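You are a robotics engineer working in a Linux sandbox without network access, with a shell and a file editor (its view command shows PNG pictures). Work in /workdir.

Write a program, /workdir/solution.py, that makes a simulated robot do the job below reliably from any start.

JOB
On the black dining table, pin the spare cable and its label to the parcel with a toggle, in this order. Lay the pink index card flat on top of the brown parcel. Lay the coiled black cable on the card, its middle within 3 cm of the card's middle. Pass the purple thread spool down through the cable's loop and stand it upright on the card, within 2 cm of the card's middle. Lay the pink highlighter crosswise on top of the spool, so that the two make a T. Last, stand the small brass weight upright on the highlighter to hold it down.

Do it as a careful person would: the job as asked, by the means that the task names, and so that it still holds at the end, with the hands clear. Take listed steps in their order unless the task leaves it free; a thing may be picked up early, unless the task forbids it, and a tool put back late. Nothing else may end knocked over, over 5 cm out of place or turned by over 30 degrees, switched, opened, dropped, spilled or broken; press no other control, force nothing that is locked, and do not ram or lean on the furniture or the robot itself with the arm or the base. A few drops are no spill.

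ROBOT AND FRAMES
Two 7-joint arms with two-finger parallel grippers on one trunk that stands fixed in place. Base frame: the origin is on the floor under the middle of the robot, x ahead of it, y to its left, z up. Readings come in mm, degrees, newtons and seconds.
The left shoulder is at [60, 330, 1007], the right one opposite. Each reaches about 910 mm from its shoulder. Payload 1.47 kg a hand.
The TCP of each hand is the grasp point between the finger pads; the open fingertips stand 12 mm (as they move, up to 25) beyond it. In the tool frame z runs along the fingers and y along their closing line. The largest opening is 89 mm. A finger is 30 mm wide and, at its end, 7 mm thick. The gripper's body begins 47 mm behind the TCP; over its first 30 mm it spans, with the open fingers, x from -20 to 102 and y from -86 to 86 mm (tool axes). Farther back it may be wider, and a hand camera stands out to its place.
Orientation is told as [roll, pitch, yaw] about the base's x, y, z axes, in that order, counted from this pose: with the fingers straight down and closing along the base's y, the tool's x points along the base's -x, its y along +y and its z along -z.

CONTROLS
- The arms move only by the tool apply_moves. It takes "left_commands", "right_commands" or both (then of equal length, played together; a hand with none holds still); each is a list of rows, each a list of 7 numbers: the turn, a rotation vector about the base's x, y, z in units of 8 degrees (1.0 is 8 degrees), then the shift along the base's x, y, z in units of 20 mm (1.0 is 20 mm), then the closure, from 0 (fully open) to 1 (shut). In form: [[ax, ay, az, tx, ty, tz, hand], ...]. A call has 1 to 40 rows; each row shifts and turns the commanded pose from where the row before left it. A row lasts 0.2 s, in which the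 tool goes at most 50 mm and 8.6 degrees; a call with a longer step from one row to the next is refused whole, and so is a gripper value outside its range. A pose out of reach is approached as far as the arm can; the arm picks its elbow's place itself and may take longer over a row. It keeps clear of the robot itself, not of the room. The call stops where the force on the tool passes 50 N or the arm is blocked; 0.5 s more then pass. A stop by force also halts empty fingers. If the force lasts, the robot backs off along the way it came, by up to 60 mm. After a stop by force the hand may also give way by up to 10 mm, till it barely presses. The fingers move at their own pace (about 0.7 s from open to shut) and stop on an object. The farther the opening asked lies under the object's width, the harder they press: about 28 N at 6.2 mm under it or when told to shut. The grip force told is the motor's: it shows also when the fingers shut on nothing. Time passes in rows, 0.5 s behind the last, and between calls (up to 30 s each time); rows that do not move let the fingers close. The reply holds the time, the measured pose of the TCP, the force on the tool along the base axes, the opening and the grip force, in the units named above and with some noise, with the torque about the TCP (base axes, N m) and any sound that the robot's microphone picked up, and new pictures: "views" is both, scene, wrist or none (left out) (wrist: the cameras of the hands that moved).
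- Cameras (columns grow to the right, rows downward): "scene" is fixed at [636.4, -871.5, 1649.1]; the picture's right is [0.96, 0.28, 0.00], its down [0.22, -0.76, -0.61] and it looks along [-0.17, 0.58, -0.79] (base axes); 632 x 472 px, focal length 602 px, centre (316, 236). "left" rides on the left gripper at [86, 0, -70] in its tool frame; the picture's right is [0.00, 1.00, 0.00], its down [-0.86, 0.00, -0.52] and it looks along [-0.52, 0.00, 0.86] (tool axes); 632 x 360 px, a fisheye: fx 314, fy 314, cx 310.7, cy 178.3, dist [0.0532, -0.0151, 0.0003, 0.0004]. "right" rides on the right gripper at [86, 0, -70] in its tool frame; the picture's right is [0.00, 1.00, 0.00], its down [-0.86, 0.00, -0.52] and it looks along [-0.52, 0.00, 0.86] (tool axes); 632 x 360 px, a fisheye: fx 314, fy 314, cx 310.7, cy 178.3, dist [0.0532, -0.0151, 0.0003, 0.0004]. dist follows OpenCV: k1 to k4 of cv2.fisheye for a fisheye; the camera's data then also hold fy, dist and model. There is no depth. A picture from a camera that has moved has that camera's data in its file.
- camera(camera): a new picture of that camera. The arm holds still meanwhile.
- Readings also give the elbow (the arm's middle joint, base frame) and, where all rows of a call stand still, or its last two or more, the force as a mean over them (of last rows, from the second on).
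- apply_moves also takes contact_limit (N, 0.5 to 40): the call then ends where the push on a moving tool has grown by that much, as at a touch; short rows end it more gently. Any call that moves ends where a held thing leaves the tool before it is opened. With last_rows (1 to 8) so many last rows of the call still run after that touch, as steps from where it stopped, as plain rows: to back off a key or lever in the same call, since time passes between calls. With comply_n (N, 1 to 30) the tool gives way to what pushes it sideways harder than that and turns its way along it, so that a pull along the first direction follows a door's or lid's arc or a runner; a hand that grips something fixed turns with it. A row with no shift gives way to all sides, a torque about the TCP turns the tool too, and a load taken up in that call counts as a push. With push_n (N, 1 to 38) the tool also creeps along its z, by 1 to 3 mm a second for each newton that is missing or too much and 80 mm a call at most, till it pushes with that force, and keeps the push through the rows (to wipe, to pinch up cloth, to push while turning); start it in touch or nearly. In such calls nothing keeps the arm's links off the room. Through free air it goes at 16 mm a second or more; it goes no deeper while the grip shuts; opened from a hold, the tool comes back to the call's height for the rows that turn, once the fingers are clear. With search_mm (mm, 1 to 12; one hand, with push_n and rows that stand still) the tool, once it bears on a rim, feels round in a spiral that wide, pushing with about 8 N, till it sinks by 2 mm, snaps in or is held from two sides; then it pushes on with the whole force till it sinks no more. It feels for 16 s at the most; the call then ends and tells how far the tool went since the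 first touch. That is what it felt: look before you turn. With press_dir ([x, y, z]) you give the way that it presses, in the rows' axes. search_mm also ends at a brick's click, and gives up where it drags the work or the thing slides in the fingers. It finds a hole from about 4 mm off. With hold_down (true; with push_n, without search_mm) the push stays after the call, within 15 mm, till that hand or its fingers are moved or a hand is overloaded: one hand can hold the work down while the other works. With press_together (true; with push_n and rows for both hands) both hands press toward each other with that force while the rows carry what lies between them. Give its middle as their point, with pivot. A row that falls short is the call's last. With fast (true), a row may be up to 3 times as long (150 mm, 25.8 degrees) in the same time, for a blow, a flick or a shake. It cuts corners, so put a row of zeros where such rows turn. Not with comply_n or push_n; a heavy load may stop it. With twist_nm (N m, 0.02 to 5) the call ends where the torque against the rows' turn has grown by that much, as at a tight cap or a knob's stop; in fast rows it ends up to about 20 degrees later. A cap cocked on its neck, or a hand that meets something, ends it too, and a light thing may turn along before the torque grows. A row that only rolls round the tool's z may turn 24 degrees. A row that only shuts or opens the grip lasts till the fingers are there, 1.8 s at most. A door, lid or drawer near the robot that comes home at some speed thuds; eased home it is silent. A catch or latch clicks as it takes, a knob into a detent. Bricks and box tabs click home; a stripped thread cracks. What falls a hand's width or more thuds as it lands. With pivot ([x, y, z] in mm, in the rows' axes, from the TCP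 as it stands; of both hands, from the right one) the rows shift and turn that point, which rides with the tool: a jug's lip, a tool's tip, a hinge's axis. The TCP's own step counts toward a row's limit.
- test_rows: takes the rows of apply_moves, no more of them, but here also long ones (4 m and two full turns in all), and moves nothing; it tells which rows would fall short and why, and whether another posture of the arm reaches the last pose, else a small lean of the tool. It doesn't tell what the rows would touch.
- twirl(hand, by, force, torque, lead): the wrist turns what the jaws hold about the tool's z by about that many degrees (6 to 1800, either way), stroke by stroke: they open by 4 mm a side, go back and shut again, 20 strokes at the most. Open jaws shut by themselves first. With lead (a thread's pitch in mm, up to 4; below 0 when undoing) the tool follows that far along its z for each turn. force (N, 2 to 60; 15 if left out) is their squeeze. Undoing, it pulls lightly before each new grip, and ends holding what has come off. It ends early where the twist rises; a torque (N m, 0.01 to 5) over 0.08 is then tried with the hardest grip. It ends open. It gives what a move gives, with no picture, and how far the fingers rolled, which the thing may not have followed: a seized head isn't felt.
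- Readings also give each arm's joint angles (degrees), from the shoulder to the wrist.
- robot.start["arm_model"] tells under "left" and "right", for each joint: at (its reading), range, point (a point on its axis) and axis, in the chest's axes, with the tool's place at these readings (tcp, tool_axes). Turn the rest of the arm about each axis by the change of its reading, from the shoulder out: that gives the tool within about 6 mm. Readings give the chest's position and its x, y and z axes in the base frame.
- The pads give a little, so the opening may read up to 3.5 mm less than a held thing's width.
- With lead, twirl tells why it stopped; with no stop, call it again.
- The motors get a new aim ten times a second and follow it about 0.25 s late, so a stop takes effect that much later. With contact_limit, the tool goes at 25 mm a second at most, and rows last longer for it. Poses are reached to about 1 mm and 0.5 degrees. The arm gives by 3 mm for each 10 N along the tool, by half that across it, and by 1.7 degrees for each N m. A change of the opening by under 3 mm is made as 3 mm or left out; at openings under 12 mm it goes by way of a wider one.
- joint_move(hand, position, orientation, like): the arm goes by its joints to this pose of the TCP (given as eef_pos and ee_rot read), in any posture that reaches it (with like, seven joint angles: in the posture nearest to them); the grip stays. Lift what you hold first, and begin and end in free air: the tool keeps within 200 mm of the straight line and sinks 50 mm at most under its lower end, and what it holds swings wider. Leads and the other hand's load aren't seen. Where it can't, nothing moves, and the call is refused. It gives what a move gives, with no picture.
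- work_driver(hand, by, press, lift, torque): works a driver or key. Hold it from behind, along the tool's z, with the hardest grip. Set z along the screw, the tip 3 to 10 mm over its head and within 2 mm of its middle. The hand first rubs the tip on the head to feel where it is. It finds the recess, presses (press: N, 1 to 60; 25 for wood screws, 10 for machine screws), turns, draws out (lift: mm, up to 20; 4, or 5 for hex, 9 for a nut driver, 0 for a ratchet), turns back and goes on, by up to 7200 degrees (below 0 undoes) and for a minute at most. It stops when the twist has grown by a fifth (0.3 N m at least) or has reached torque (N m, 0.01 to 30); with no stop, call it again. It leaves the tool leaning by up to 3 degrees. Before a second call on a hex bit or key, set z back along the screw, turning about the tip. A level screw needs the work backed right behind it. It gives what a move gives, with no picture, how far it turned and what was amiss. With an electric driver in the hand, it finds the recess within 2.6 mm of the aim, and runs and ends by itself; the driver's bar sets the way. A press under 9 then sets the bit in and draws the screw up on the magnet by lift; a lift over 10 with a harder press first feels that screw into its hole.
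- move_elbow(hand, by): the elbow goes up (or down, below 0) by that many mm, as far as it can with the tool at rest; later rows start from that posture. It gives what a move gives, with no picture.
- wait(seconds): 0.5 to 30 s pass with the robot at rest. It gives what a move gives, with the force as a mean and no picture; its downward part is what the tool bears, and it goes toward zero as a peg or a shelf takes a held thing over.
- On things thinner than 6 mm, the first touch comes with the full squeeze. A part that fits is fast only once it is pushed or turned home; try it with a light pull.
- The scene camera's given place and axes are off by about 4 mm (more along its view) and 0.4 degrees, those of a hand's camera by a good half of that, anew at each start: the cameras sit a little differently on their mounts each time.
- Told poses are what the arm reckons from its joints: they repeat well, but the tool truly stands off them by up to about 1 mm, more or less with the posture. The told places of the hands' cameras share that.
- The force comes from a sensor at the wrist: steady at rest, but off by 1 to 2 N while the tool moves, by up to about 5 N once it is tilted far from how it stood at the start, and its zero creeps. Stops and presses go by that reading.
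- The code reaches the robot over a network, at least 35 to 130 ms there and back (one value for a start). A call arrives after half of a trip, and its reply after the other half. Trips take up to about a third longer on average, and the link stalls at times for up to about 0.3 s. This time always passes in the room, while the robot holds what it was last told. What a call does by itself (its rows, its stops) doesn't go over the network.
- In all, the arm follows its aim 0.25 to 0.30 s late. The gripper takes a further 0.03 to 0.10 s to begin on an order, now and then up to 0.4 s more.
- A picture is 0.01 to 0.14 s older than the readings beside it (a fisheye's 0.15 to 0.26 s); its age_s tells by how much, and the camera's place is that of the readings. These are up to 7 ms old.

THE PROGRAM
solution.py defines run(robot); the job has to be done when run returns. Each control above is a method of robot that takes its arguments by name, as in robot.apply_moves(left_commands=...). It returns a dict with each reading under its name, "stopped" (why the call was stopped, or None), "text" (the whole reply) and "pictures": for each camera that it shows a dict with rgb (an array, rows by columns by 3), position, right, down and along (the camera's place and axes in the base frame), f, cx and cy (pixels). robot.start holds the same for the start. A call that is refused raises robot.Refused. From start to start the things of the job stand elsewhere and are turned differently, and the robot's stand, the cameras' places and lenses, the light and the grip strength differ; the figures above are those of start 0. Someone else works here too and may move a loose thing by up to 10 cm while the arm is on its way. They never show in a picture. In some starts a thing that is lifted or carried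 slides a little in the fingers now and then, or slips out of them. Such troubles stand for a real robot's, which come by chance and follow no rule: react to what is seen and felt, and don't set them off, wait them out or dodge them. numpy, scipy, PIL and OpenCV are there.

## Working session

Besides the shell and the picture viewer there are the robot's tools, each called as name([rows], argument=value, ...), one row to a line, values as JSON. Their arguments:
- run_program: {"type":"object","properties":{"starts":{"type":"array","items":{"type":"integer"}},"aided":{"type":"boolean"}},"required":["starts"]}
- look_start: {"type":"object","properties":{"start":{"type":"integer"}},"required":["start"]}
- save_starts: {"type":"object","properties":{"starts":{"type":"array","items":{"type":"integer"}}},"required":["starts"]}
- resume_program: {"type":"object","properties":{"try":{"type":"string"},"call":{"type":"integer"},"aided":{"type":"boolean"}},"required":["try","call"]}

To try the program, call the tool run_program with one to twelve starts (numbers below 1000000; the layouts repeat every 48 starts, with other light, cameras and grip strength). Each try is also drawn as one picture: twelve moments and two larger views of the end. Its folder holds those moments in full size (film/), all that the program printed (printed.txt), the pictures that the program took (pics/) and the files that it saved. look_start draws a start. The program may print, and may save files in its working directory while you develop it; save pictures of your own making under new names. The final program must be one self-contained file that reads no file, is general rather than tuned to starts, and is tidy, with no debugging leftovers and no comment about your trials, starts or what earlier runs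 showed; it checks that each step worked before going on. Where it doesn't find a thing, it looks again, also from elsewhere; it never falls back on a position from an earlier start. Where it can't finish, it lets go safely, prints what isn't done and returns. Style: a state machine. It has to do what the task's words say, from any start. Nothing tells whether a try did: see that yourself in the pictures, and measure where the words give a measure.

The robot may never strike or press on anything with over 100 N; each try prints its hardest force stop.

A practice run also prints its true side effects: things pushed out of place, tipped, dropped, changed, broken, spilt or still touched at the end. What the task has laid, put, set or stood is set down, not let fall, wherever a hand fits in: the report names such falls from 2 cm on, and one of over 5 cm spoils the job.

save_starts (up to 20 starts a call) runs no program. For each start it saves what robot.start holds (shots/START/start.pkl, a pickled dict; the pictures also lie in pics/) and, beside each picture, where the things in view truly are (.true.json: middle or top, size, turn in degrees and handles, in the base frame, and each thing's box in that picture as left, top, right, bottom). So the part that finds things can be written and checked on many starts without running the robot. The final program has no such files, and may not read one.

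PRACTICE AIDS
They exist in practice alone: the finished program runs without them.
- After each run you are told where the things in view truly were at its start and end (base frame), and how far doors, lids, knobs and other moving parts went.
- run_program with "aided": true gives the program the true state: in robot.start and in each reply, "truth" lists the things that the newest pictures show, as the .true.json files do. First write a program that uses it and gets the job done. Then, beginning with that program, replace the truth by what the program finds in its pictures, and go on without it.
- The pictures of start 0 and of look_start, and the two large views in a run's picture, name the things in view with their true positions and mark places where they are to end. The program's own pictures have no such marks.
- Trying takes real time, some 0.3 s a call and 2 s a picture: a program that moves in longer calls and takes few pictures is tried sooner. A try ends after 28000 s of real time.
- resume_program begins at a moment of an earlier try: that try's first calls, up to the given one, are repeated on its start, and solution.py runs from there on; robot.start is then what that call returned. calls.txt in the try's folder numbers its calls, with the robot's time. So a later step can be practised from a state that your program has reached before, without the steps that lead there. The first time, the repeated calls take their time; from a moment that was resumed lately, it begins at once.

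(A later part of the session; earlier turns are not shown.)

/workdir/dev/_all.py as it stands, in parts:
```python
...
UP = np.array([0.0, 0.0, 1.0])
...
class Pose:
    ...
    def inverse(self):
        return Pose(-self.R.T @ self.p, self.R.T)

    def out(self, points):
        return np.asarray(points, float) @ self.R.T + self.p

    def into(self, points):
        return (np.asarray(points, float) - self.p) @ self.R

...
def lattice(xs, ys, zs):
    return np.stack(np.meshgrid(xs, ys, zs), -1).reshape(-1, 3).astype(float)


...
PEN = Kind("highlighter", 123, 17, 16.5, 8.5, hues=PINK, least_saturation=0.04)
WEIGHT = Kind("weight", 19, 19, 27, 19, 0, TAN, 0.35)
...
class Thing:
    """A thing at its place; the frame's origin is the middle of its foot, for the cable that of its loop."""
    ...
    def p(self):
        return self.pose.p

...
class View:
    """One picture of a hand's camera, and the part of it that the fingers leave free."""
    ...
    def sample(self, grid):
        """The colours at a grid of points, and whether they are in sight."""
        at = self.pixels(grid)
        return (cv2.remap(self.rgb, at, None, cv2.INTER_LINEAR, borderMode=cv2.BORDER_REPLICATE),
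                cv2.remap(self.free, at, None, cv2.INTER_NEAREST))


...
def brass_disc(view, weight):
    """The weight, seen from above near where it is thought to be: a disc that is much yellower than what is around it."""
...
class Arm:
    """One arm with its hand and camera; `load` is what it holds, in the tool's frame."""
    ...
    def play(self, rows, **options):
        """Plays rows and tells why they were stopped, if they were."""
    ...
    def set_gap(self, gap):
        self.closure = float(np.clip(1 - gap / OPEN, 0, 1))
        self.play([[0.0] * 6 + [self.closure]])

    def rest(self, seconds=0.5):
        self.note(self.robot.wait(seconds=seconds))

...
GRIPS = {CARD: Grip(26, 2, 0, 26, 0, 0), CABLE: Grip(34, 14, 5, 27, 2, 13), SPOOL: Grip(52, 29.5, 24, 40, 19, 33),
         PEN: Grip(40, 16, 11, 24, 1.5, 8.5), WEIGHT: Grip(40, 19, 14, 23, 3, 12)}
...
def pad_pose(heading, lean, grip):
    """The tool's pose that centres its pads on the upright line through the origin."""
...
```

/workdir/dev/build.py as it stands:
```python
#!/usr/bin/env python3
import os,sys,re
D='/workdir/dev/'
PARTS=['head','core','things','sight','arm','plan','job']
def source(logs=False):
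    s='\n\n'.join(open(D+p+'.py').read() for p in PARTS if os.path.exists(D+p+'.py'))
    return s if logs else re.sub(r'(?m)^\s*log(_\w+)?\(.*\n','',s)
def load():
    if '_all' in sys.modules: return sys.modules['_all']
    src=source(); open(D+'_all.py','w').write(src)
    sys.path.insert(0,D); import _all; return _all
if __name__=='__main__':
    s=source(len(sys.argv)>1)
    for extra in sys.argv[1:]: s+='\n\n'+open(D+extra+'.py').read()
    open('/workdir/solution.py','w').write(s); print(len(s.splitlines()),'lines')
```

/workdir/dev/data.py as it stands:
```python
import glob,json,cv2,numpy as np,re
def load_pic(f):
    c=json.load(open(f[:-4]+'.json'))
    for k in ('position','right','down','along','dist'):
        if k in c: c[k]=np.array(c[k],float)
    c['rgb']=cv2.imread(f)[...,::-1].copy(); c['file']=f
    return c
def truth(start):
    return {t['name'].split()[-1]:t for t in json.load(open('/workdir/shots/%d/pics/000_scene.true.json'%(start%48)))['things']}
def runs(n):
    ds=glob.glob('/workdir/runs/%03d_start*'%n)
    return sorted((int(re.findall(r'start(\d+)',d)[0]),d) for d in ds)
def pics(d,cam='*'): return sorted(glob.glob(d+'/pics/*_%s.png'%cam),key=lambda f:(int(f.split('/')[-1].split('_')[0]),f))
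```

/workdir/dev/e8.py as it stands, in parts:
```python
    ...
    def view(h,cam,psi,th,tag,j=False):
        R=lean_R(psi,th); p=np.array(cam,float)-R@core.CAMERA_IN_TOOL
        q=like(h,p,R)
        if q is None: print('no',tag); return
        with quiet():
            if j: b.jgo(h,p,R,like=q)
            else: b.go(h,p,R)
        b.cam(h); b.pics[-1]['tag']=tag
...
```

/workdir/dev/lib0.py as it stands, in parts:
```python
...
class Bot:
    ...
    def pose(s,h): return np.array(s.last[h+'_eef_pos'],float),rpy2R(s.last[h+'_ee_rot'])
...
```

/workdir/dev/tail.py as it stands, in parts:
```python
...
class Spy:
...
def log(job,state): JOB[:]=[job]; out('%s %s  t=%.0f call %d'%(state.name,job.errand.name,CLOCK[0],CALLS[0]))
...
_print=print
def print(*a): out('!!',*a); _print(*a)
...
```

View /workdir/view/a.png

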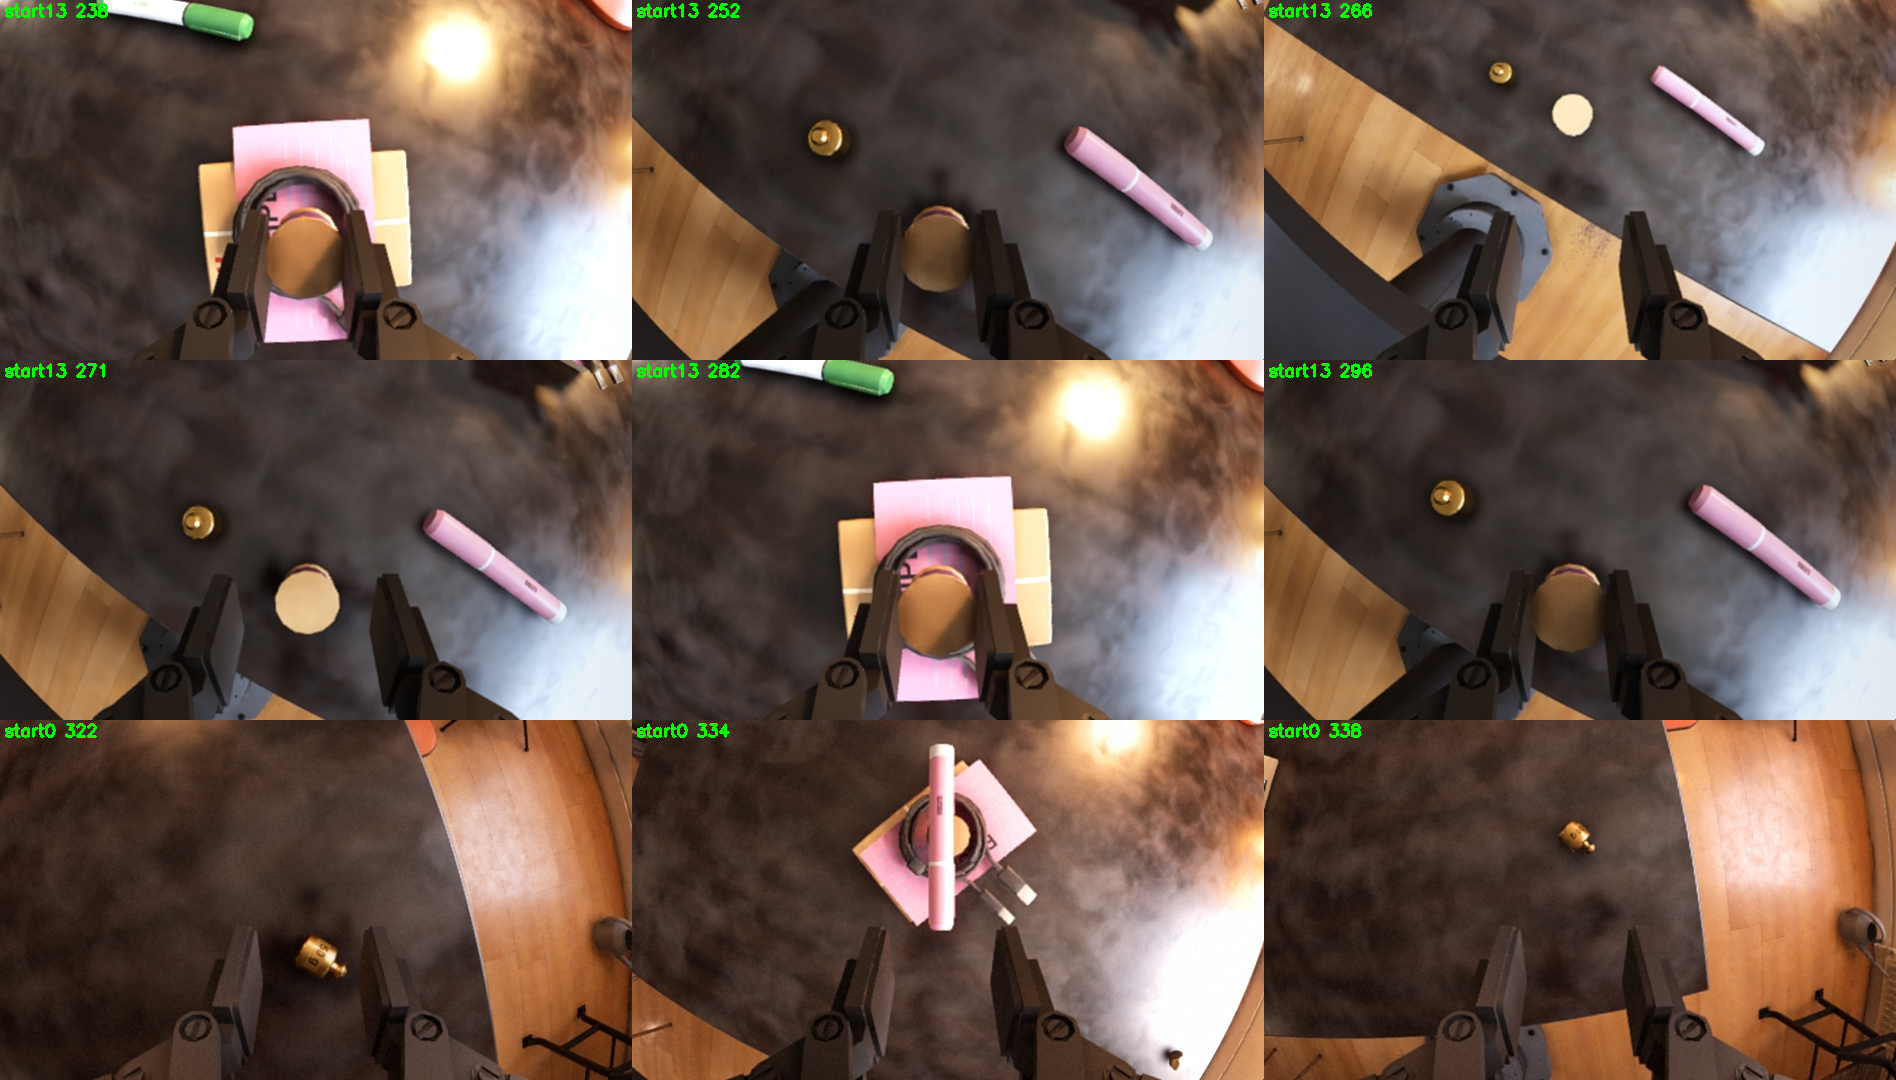

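```bash
cd /workdir; for s in 13 31; do grep -A60 -m1 "^BALANCE" runs/017_start$s/log.txt | grep -E " T |lean" ; ls runs/017_start$s/pics/*.png | sed 's/.*\///' | tail -16| tr '\n' ' '; echo; done; grep -A30 -m1 "^BALANCE" runs/017_start31/log.txt | cut -c1-80
```

```text
    lean 1.09 m 0.50 0.62 gap 23.1
    lean 0.55 m 0.53 0.66 gap 23.1
486_right.png 490_right.png 496_right.png 504_right.png 512_right.png 519_right.png 525_right.png 531_right.png 535_right.png 542_right.png 549_right.png 555_right.png 561_right.png 567_right.png 571_right.png 578_right.png 
    lean 1.04 m 0.51 0.69 gap 23.2
    lean 0.76 m 0.53 0.69 gap 23.2
245_right.png 254_right.png 267_right.png 275_right.png 279_right.png 285_right.png 295_right.png 301_right.png 308_right.png 314_right.png 318_right.png 326_right.png 332_right.png 338_right.png 342_right.png 350_right.png 
BALANCE weight  t=345 call 260
      pic 266 right
    miss -0.30 over 0.9 hand vs pen pose 0.05 aim 0.24
      pic 272 right
    miss 0.59 over -0.1 hand vs pen pose -0.64 aim -0.39
      pic 278 right
    miss -0.23 over 0.1 hand vs pen pose 0.08 aim 0.13
      pic 282 right
    lean 1.04 m 0.51 0.69 gap 23.2
BALANCE weight  t=370 call 283
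      pic 289 right
    miss -0.34 over 0.0 hand vs pen pose -0.34 aim -0.19
      pic 295 right
    miss -0.38 over 0.0 hand vs pen pose -0.40 aim 0.27
      pic 301 right
    miss 0.16 over -0.1 hand vs pen pose -1.14 aim -0.36
      pic 305 right
    lean 0.76 m 0.53 0.69 gap 23.2
CHECK weight  t=396 call 308
      pic 312 right
    follow 0.50 [-0.3  0.4  0. ]
    seen weight r25 m0.67 [751. 158. 834.] 5 err [0.1 1.1] 0.0
    seen index card r14 m0.50 [754. 157. 775.] -97 err [1.4 2.6] -0.9
    seen cable r14 m0.43 [750. 155. 777.] -90 err [-1.4  0.9] 0.4
    seen spool r14 m0.36 [754. 154. 777.] 31 err [1.6 0.6] 0.0
    seen highlighter r14 m0.62 [749. 155. 817.] 34 err [-0.4  0.9] -0.0
    done 5 card-parcel 4 cable 19 spool 1 highl 4 weigh 4
!! All five things are in place.
end t=403 calls 314 cpu 35
```

```bash
cd /workdir; cat > dev/z2.py <<'EOF'
import cv2,numpy as np,sys
ims=[]
for f in sys.argv[1:]:
    im=cv2.imread(f)[150:360,260:365]
    b,g,r=cv2.split(cv2.GaussianBlur(im.astype(np.float32),(0,0),1))
    y=(g-b)/(r+g+b+10)
    y=np.clip((y+.1)*600,0,255).astype(np.uint8)[70:190,:,None].repeat(3,2)
    ims.append(cv2.resize(np.vstack([(255*(im/255.)**0.75).astype(np.uint8),y]),None,fx=2.2,fy=2.2,interpolation=cv2.INTER_CUBIC))
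cv2.imwrite('/workdir/view/a.png',np.hstack(ims))
EOF
python3 dev/z2.py runs/017_start31/pics/{314,318,338,342}_right.png runs/017_start13/pics/{531,535,567,571}_right.png
```

```text
(no output)
```

View /workdir/view/a.png

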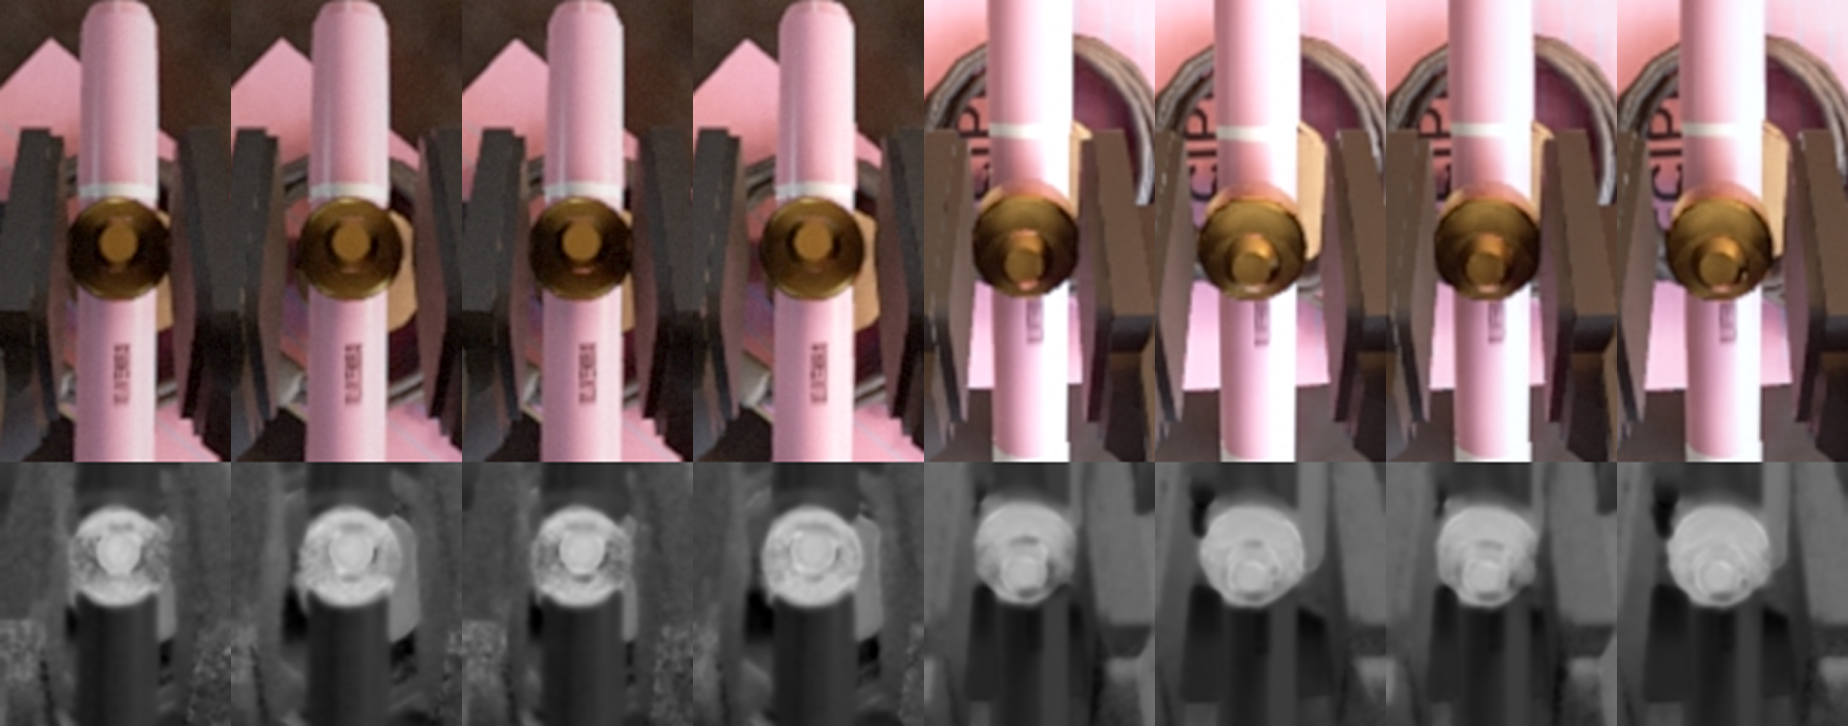

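```bash
cd /workdir; cat > dev/t_pen.py <<'EOF'
import sys; sys.path.insert(0,'/workdir/dev')
from data import *; import build; build.load(); from _all import *
def flanks(view,pen,xs):
    step=.05; ys=np.arange(-14,14,step)
    rgb,_=view.sample(pen.pose.out(lattice(xs,ys,[PEN.level])).reshape(len(ys),len(xs),3))
    edge=np.linalg.norm(ndimage.gaussian_filter(rgb,(0.35/step,2,0),(1,0,0)),axis=-1).mean(1)
    pairs=np.outer(edge,edge)*(np.abs(ys[:,None]-ys-PEN.width)<1.5); i=list(np.unravel_index(pairs.argmax(),pairs.shape))
    return ys[i],edge[i]*20
def knob(v0,v1,w):
    def crop(v,r):
        a=np.arange(-r,r+.1,.25); g=w.pose.out(lattice(a,a,[WEIGHT.level])).reshape(len(a),len(a),3)
        return np.log(v.sample(g)[0].sum(-1)+20)
    m=cv2.matchTemplate(crop(v1,11.5),crop(v0,6.5),cv2.TM_CCOEFF_NORMED); i=np.unravel_index(m.argmax(),m.shape)
    return (np.array(i[::-1])-20)*.25,m.max(),m[20,20]
for s,ns,lean,pairs in ((13,(512,519,525,531,535,542,549,555,561,567,571),31,((531,535),(567,571))),(31,(301,308,314,318,326,332,338,342),42,((314,318),(338,342)))):
    d='/workdir/runs/017_start%d/pics/'%s; V={n:View(load_pic(d+'%d_right.png'%n),19) for n in ns}
    w=Thing(WEIGHT,V[ns[0]].tool@pad_pose(0,lean,GRIPS[WEIGHT]).inverse()); pen=Thing(PEN,w.pose+UP*-16.5)
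    for n in ns:
        r=[flanks(V[n],pen,np.arange(a,a+14,.5)) for a in (-42,-28,14,28,42)]
        print(s,n,'cam %.2f roll %.2f'%(pen.pose.into(V[n].pose.p)[1],np.degrees(V[n].pose.R[2,0])),' | '.join('%5.2f %5.2f'%tuple(y-[8.5,-8.5]) for y,e in r), np.round([e for y,e in r]).ravel().astype(int) if n==ns[0] else '')
    for a,b in pairs:
        c=brass_disc(V[a],w); print('knob',knob(V[a],V[b],c))
d='/workdir/runs/013_start5/pics/'; a,b=(View(load_pic(d+'%d_left.png'%n),19) for n in (241,250)); b.pose=a.pose
w=Thing(WEIGHT,a.tool@pad_pose(0,52,GRIPS[WEIGHT]).inverse()); print('real lean',knob(a,b,brass_disc(a,w)))
EOF
python3 dev/t_pen.py
```

```text
13 512 cam -0.02 roll 0.01  0.85  1.10 |  0.90  1.10 |  1.45  0.65 |  1.55  0.60 |  1.50  0.70 [173  79 128 139  31 169  58 171 160  36]
13 519 cam -1.28 roll 0.02  0.85  1.30 |  0.85  1.25 |  2.65  1.20 |  1.65  0.95 |  1.55  1.05 
13 525 cam 1.37 roll 0.28  0.90 -0.55 |  1.15  1.65 |  1.85  1.10 |  2.15  1.05 |  1.90  1.05 
13 531 cam 0.46 roll 0.25  0.85  1.45 |  1.10  1.45 |  1.70  0.90 |  1.85  0.85 |  1.75  0.70 
13 535 cam -0.56 roll 0.25  0.95  1.00 |  0.95  1.05 |  1.45  0.65 |  1.65  0.55 |  1.60  0.80 
13 542 cam 0.33 roll -0.01  0.85 -0.60 |  1.20  1.45 |  1.80  0.95 |  1.95  0.80 |  1.85  1.15 
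13 549 cam -0.02 roll 0.01  1.00  1.20 |  1.00  1.15 |  1.60  0.75 |  1.70  0.75 |  1.50  1.00 
13 555 cam -1.19 roll 0.03  1.10  1.20 |  1.05  1.15 |  1.65  0.80 |  1.70  0.70 |  1.55  1.05 
13 561 cam -0.27 roll -0.25  0.85  1.05 |  0.90  1.05 |  1.35  0.75 |  1.45  0.70 |  1.35  0.80 
13 567 cam -0.71 roll 0.01  0.70  1.10 |  0.75  1.05 |  1.25  0.55 |  1.50  0.40 |  1.35  0.80 
13 571 cam -0.71 roll 0.01  0.50  1.10 |  0.70  1.05 |  1.30  0.45 |  1.45  0.35 |  1.30  0.45 
knob (array([-0.5 , -0.75]), np.float32(0.902382), np.float32(0.81613344))
knob (array([ 0.  , -0.25]), np.float32(0.9402686), np.float32(0.9151076))
31 301 cam 0.06 roll -0.18 -0.25 -0.45 | -0.60 -0.60 | -0.80 -1.05 | -1.40 -1.10 | -1.35 -0.85 [ 60 146  39 241  61 167  72 219  64 170]
31 308 cam 0.53 roll -0.18 -0.35 -0.55 | -0.80 -0.80 | -1.05 -1.30 | -1.65 -1.40 | -1.60 -1.25 
31 314 cam -0.06 roll -0.21 -0.40 -0.50 | -0.75 -0.65 | -1.00 -1.15 | -1.55 -1.35 | -1.70 -1.20 
31 318 cam -0.12 roll -0.21 -0.55 -0.65 | -0.85 -0.75 | -1.15 -1.25 | -1.65 -1.40 | -1.85 -1.35 
31 326 cam 1.37 roll 0.26 -0.65 -0.85 | -1.05 -0.95 | -1.20 -1.35 | -1.75 -1.15 | -1.70 -1.15 
31 332 cam 1.09 roll 0.07 -0.35 -0.55 | -0.80 -0.65 | -1.00 -1.15 | -1.55 -1.00 | -1.55 -1.00 
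31 338 cam 1.62 roll -0.07 -0.05 -0.25 | -0.45 -0.30 | -0.60 -0.70 | -1.30 -0.80 | -1.35 -0.85 
31 342 cam 1.62 roll -0.07 -0.10 -0.35 | -0.50 -0.45 | -0.70 -0.95 | -1.40 -0.80 | -1.40 -0.85 
knob (array([ 0.25, -0.5 ]), np.float32(0.95887995), np.float32(0.92349106))
knob (array([ 0.25, -0.25]), np.float32(0.95719904), np.float32(0.953157))
real lean (array([ 5., -5.]), np.float32(0.43028018), np.float32(0.11897892))
```

```bash
cd /workdir; grep -n "^BALANCE" runs/017_start13/log.txt; cat > dev/x1.py <<'EOF'
def run(robot):
    robot=Spy(robot); arm=Arm(robot,'right'); arm.closure=float(1-14/89); p0=arm.pose; side=p0.R[:,1]; rng=np.random.default_rng(0)
    foot=np.array([0,0,22.])
    def lat(): return '%5.2f/%5.1f'%((arm.pose.out(foot)-p0.out(foot))@side,arm.pose.p[2]-p0.p[2])
    def row(d,n=1,**k): return arm.play([[0,0,0,*(np.array(d)/n/20).tolist(),arm.closure]]*n,**k)
    _print(arm.joints)
    for mode in ('plain','limit','touch'):
        for i in range(6):
            t=[]
            if mode=='touch':
                row([0,0,p0.p[2]-19-arm.pose.p[2]],3); t.append(lat()); s=row([0,0,-8],16,contact_limit=1.2)
            else:
                row([0,0,2]+side*rng.uniform(-.5,.5),2); t.append(lat()); s=row([0,0,-2],4,**({'contact_limit':1.2} if mode=='limit' else {}))
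            t.append(lat()+('S' if s else ' '))
            row([0,0,0]); t.append('z'+lat()); arm.rest(); t.append('w'+lat()); row([0,0,0],3); t.append('z'+lat())
            arm.set_gap(10 if i%2==0 else 14); t.append('g'+lat()); arm.set_gap(14 if i%2==0 else 10); t.append('g'+lat())
            _print(mode,' '.join(t))
    _print(robot.wait(seconds=.5)['text'])
EOF
python3 dev/build.py tail xlib x1
```

```text
249:BALANCE weight  t=598 call 459
260:BALANCE weight  t=631 call 489
1551 lines
```

resume_program(try="runs/017_start13", call=459, aided=true)

```text
start 13: the program ran to its end; ended at 752 s after 127 calls; force stops 0; side effects: weight is still touched; picture: runs/018_start13/film.png
truly, at the start (base frame, mm): index card middle [597.0, -455.0, 741.0], turned 90.0 degrees; small parcel middle [739.0, -106.0, 757.0], turned 112.0 degrees; coiled cable middle [573.0, 230.0, 747.0], turned -90.0 degrees; thread spool middle [411.0, 69.0, 760.0], turned 0.0 degrees; highlighter middle [530.0, -171.0, 748.0], turned 91.0 degrees; brass weight middle [863.0, -61.0, 753.0], turned 161.0 degrees
truly, at the end (base frame, mm): index card middle [735.0, -108.0, 776.0], turned 22.0 degrees; small parcel middle [739.0, -106.0, 757.0], turned 112.0 degrees; coiled cable middle [725.0, -120.0, 784.0], turned -123.0 degrees; thread spool middle [735.0, -106.0, 797.0], turned -18.0 degrees; highlighter middle [731.0, -102.0, 825.0], turned 19.0 degrees; brass weight middle [731.0, -103.0, 846.0], turned 167.0 degrees; marker pen middle [851.0, 40.0, 749.0], turned -90.0 degrees; reading lamp switch middle [1046.0, -334.0, 782.0], slid to -0.0 (shut 0.0, open 4.0); orange reading lamp middle [1100.0, -330.0, 957.0], turned -142.0 degrees
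truly, parts that move: reading lamp switch slides from 0 (shut) to 4 (open) mm: -0 at the start, -0 to -0 on the way, -0 at the end
plain -0.27/  1.7 -0.04/ -0.9  z-0.04/ -0.8 w-0.04/ -0.8 z-0.04/ -0.8 g-0.04/ -1.0 g-0.13/ -1.2
plain -0.15/  1.4 -0.48/ -0.3  z-0.44/ -0.5 w-0.44/ -0.5 z-0.44/ -0.5 g-0.44/ -0.5 g-0.45/ -0.7
plain -0.15/  1.4 -0.58/ -1.3  z-0.67/ -1.2 w-0.58/ -1.2 z-0.58/ -1.2 g-0.58/ -1.2 g-0.25/ -0.3
plain -0.40/  0.9 -1.20/ -0.5  z-1.30/ -0.4 w-1.30/ -0.4 z-1.30/ -0.4 g-1.20/ -0.4 g-1.30/ -0.6
plain -1.29/  1.6 -1.34/ -1.3  z-1.24/ -1.1 w-1.24/ -1.2 z-1.24/ -1.1 g-1.24/ -1.2 g-1.14/ -0.9
plain -0.28/  1.2 -0.22/ -0.4  z-0.22/ -0.5 w-0.22/ -0.4 z-0.22/ -0.4 g-0.32/ -0.4 g-0.32/ -0.6
limit  0.07/  1.6  0.09/  0.1  z 0.09/ -0.2 w 0.09/ -0.1 z 0.09/ -0.1 g 0.09/ -0.1 g 0.12/ -0.3
limit -0.12/  1.4 -0.16/ -0.3  z-0.16/ -0.5 w-0.16/ -0.5 z-0.16/ -0.5 g-0.16/ -0.5 g-0.16/ -0.7
limit -0.28/  1.4 -0.17/ -1.3  z-0.17/ -1.1 w-0.17/ -1.1 z-0.17/ -1.1 g-0.17/ -1.1 g-0.07/ -0.8
limit  0.89/  1.2  0.79/ -0.4  z 0.79/ -0.4 w 0.79/ -0.4 z 0.79/ -0.4 g 0.79/ -0.4 g 0.79/ -0.6
limit  0.42/  1.3  0.34/ -1.1  z 0.44/ -1.0 w 0.44/ -1.0 z 0.44/ -1.0 g 0.44/ -1.0 g 0.41/ -0.7
limit  0.51/  1.1  0.22/ -0.4  z 0.22/ -0.5 w 0.22/ -0.4 z 0.22/ -0.4 g 0.22/ -0.4 g 0.22/ -0.6
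touch  0.17/-19.0  0.08/-23.7S z-0.01/-23.7 w 0.02/-23.7 z 0.02/-23.7 g 0.02/-23.7 g 0.02/-23.7
touch -0.05/-19.1  0.43/-23.8S z 0.43/-23.8 w 0.43/-23.8 z 0.43/-23.8 g 0.43/-23.8 g 0.39/-23.8
touch  0.23/-18.8  0.52/-23.7S z 0.52/-23.7 w 0.49/-23.7 z 0.49/-23.7 g 0.49/-23.7 g 0.49/-23.7
touch  0.27/-19.0  0.78/-23.8S z 0.65/-23.8 w 0.65/-23.8 z 0.65/-23.8 g 0.65/-23.8 g 0.62/-23.8
touch  0.23/-18.9  0.71/-23.7S z 0.71/-23.7 w 0.68/-23.7 z 0.68/-23.7 g 0.68/-23.7 g-0.21/-23.5
touch  0.70/-19.8  0.36/-23.9S z 0.36/-23.9 w 0.36/-23.9 z 0.36/-23.9 g 0.36/-23.9 g 0.36/-23.9
clock: 751.8
left_eef_pos: [329.9, 444.2, 1060.2]
left_ee_rot: [-0.2, 31.0, 179.9]
left_ft_force: [0.0, 0.2, 0.1]
left_mean force: [0.04, 0.13, -0.06]
left_wrist_torque: [-0.03, 0.0, -0.01]
left_finger_gap: 27.1
left_grasp_force: 0.0
left_joint angles: [-138.3, 91.8, 144.8, 152.2, -51.6, 85.6, 22.3]
left_elbow: [-139.9, 548.1, 1040.9]
right_eef_pos: [726.9, -104.9, 864.1]
right_ee_rot: [0.4, 31.0, -161.2]
right_ft_force: [-0.4, -0.9, -1.4]
right_mean force: [-0.36, -0.87, -1.39]
right_wrist_torque: [0.1, -0.17, 0.05]
right_finger_gap: 19.1
right_grasp_force: 27.2
right_joint angles: [48.2, 41.0, -33.6, 95.7, 46.7, 22.7, -30.8]
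right_elbow: [231.9, -181.8, 1200.0]
chest position: [0.0, -0.1, 1007.0]
chest axes: [[1.0, 0.0, 0.0], [0.0, 1.0, 0.0], [0.0, 0.0, 1.0]]
```

```bash
cd /workdir; cat > dev/x1.py <<'EOF'
def run(robot):
    robot=Spy(robot); arm=Arm(robot,'right'); arm.closure=float(1-14/89); p0=arm.pose; side=p0.R[:,1]; rng=np.random.default_rng(0)
    foot=np.array([0,0,22.]); G=[14]
    def lat(): return '%5.2f/%4.1f'%((arm.pose.out(foot)-p0.out(foot))@side,arm.pose.p[2]-p0.p[2])
    def row(d,n=1,**k): return arm.play([[0,0,0,*(np.array(d)/n/20).tolist(),arm.closure]]*n,**k)
    def tog(d=np.zeros(3)):
        G[0]=24-G[0]; arm.closure=float(1-G[0]/89); row(d); return lat()
    for i in range(5):
        row([0,0,2*(-1)**i]+side*rng.uniform(-.5,.5),4); _print('flush',lat(),tog(),tog(),tog(),tog())
    for d in (.15,-.15): _print('steps',d,' '.join(tog(side*d) for _ in range(12)))
    _print('down',' '.join(tog(UP*-.4) for _ in range(10)))
    def two(d):
        row(UP*1.5+d); row(UP*-1.5); return lat()
    for d in (.15,-.15): _print('bob',d,' '.join(two(side*d) for _ in range(10)))
    _print('one call',' '.join((arm.play([[0,0,0,0,0,1.5/20,arm.closure],[0,0,0,*((side*.15-UP*1.5)/20).tolist(),arm.closure]]),lat())[1] for _ in range(10)))
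EOF
python3 dev/build.py tail xlib x1
```

```text
1548 lines
```

resume_program(try="runs/017_start13", call=459)

```text
start 13: the program ran to its end; ended at 718 s after 109 calls; force stops 0; side effects: weight is still touched; picture: runs/019_start13/film.png
truly, at the start (base frame, mm): index card middle [597.0, -455.0, 741.0], turned 90.0 degrees; small parcel middle [739.0, -106.0, 757.0], turned 112.0 degrees; coiled cable middle [573.0, 230.0, 747.0], turned -90.0 degrees; thread spool middle [411.0, 69.0, 760.0], turned 0.0 degrees; highlighter middle [530.0, -171.0, 748.0], turned 91.0 degrees; brass weight middle [863.0, -61.0, 753.0], turned 161.0 degrees
truly, at the end (base frame, mm): index card middle [735.0, -108.0, 776.0], turned 22.0 degrees; small parcel middle [739.0, -106.0, 757.0], turned 112.0 degrees; coiled cable middle [725.0, -120.0, 784.0], turned -123.0 degrees; thread spool middle [735.0, -106.0, 797.0], turned -18.0 degrees; highlighter middle [732.0, -102.0, 825.0], turned 19.0 degrees; brass weight middle [731.0, -102.0, 867.0], turned 167.0 degrees; marker pen middle [851.0, 40.0, 749.0], turned -90.0 degrees; reading lamp switch middle [1046.0, -334.0, 782.0], slid to -0.0 (shut 0.0, open 4.0)
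truly, parts that move: reading lamp switch slides from 0 (shut) to 4 (open) mm: -0 at the start, -0 to -0 on the way, -0 at the end
flush -0.25/ 1.2 -0.25/ 1.0 -0.18/ 1.3 -0.15/ 1.1 -0.15/ 0.9
flush -0.10/-0.6 -0.19/-0.9 -0.16/-1.1 -0.29/-1.1 -0.00/-0.3
flush -0.49/ 1.4 -0.59/ 1.0 -1.61/ 1.0 -1.67/ 1.4 -1.67/ 1.0
flush -1.42/-0.3 -1.43/-0.6 -1.39/-0.8 -1.52/-0.9 -1.43/-1.1
flush -0.97/ 1.3 -0.97/ 1.0 -0.98/ 0.8 -0.94/ 1.8 -1.03/ 1.6
steps 0.15 -1.04/ 1.4 -1.04/ 1.2 -1.04/ 1.0 -1.16/ 0.9 -0.12/ 1.6 -0.08/ 1.5 -0.09/ 1.3 -0.15/ 1.0 -0.05/ 1.3 -0.05/ 1.1  0.32/ 1.0  0.36/ 1.7
steps -0.15  0.36/ 1.5  0.36/ 1.3  0.01/ 1.2 -0.03/ 1.0 -0.03/ 0.9 -0.02/ 2.0 -0.12/ 1.8 -0.12/ 1.6 -0.72/ 1.5 -0.72/ 1.3 -0.69/ 1.2 -1.32/ 1.0
down -1.32/ 0.8 -1.32/ 0.6 -1.51/ 0.2 -1.48/ 0.0 -0.89/-0.2 -0.74/-1.4 -0.71/-1.6 -0.80/-1.8 -0.74/-2.0 -0.74/-2.2
bob 0.15 -0.81/-2.5 -1.00/-2.7 -0.94/-3.1 -0.96/-2.6 -1.00/-2.9 -0.77/-2.4 -0.78/-2.7 -0.40/-3.0 -0.30/-2.6 -0.14/-2.6
bob -0.15 -0.20/-2.1 -0.18/-2.8 -0.17/-2.3 -0.05/-2.9 -0.24/-3.0 -0.27/-2.6 -0.17/-2.4 -0.40/-2.8 -0.24/-3.3 -0.52/-2.5
one call -0.61/-2.4 -0.61/-2.0 -0.55/-2.4 -0.64/-2.1 -0.55/-2.4 -0.52/-2.0 -0.43/-2.5 -0.30/-2.7  0.02/-2.4 -0.08/-2.9
```

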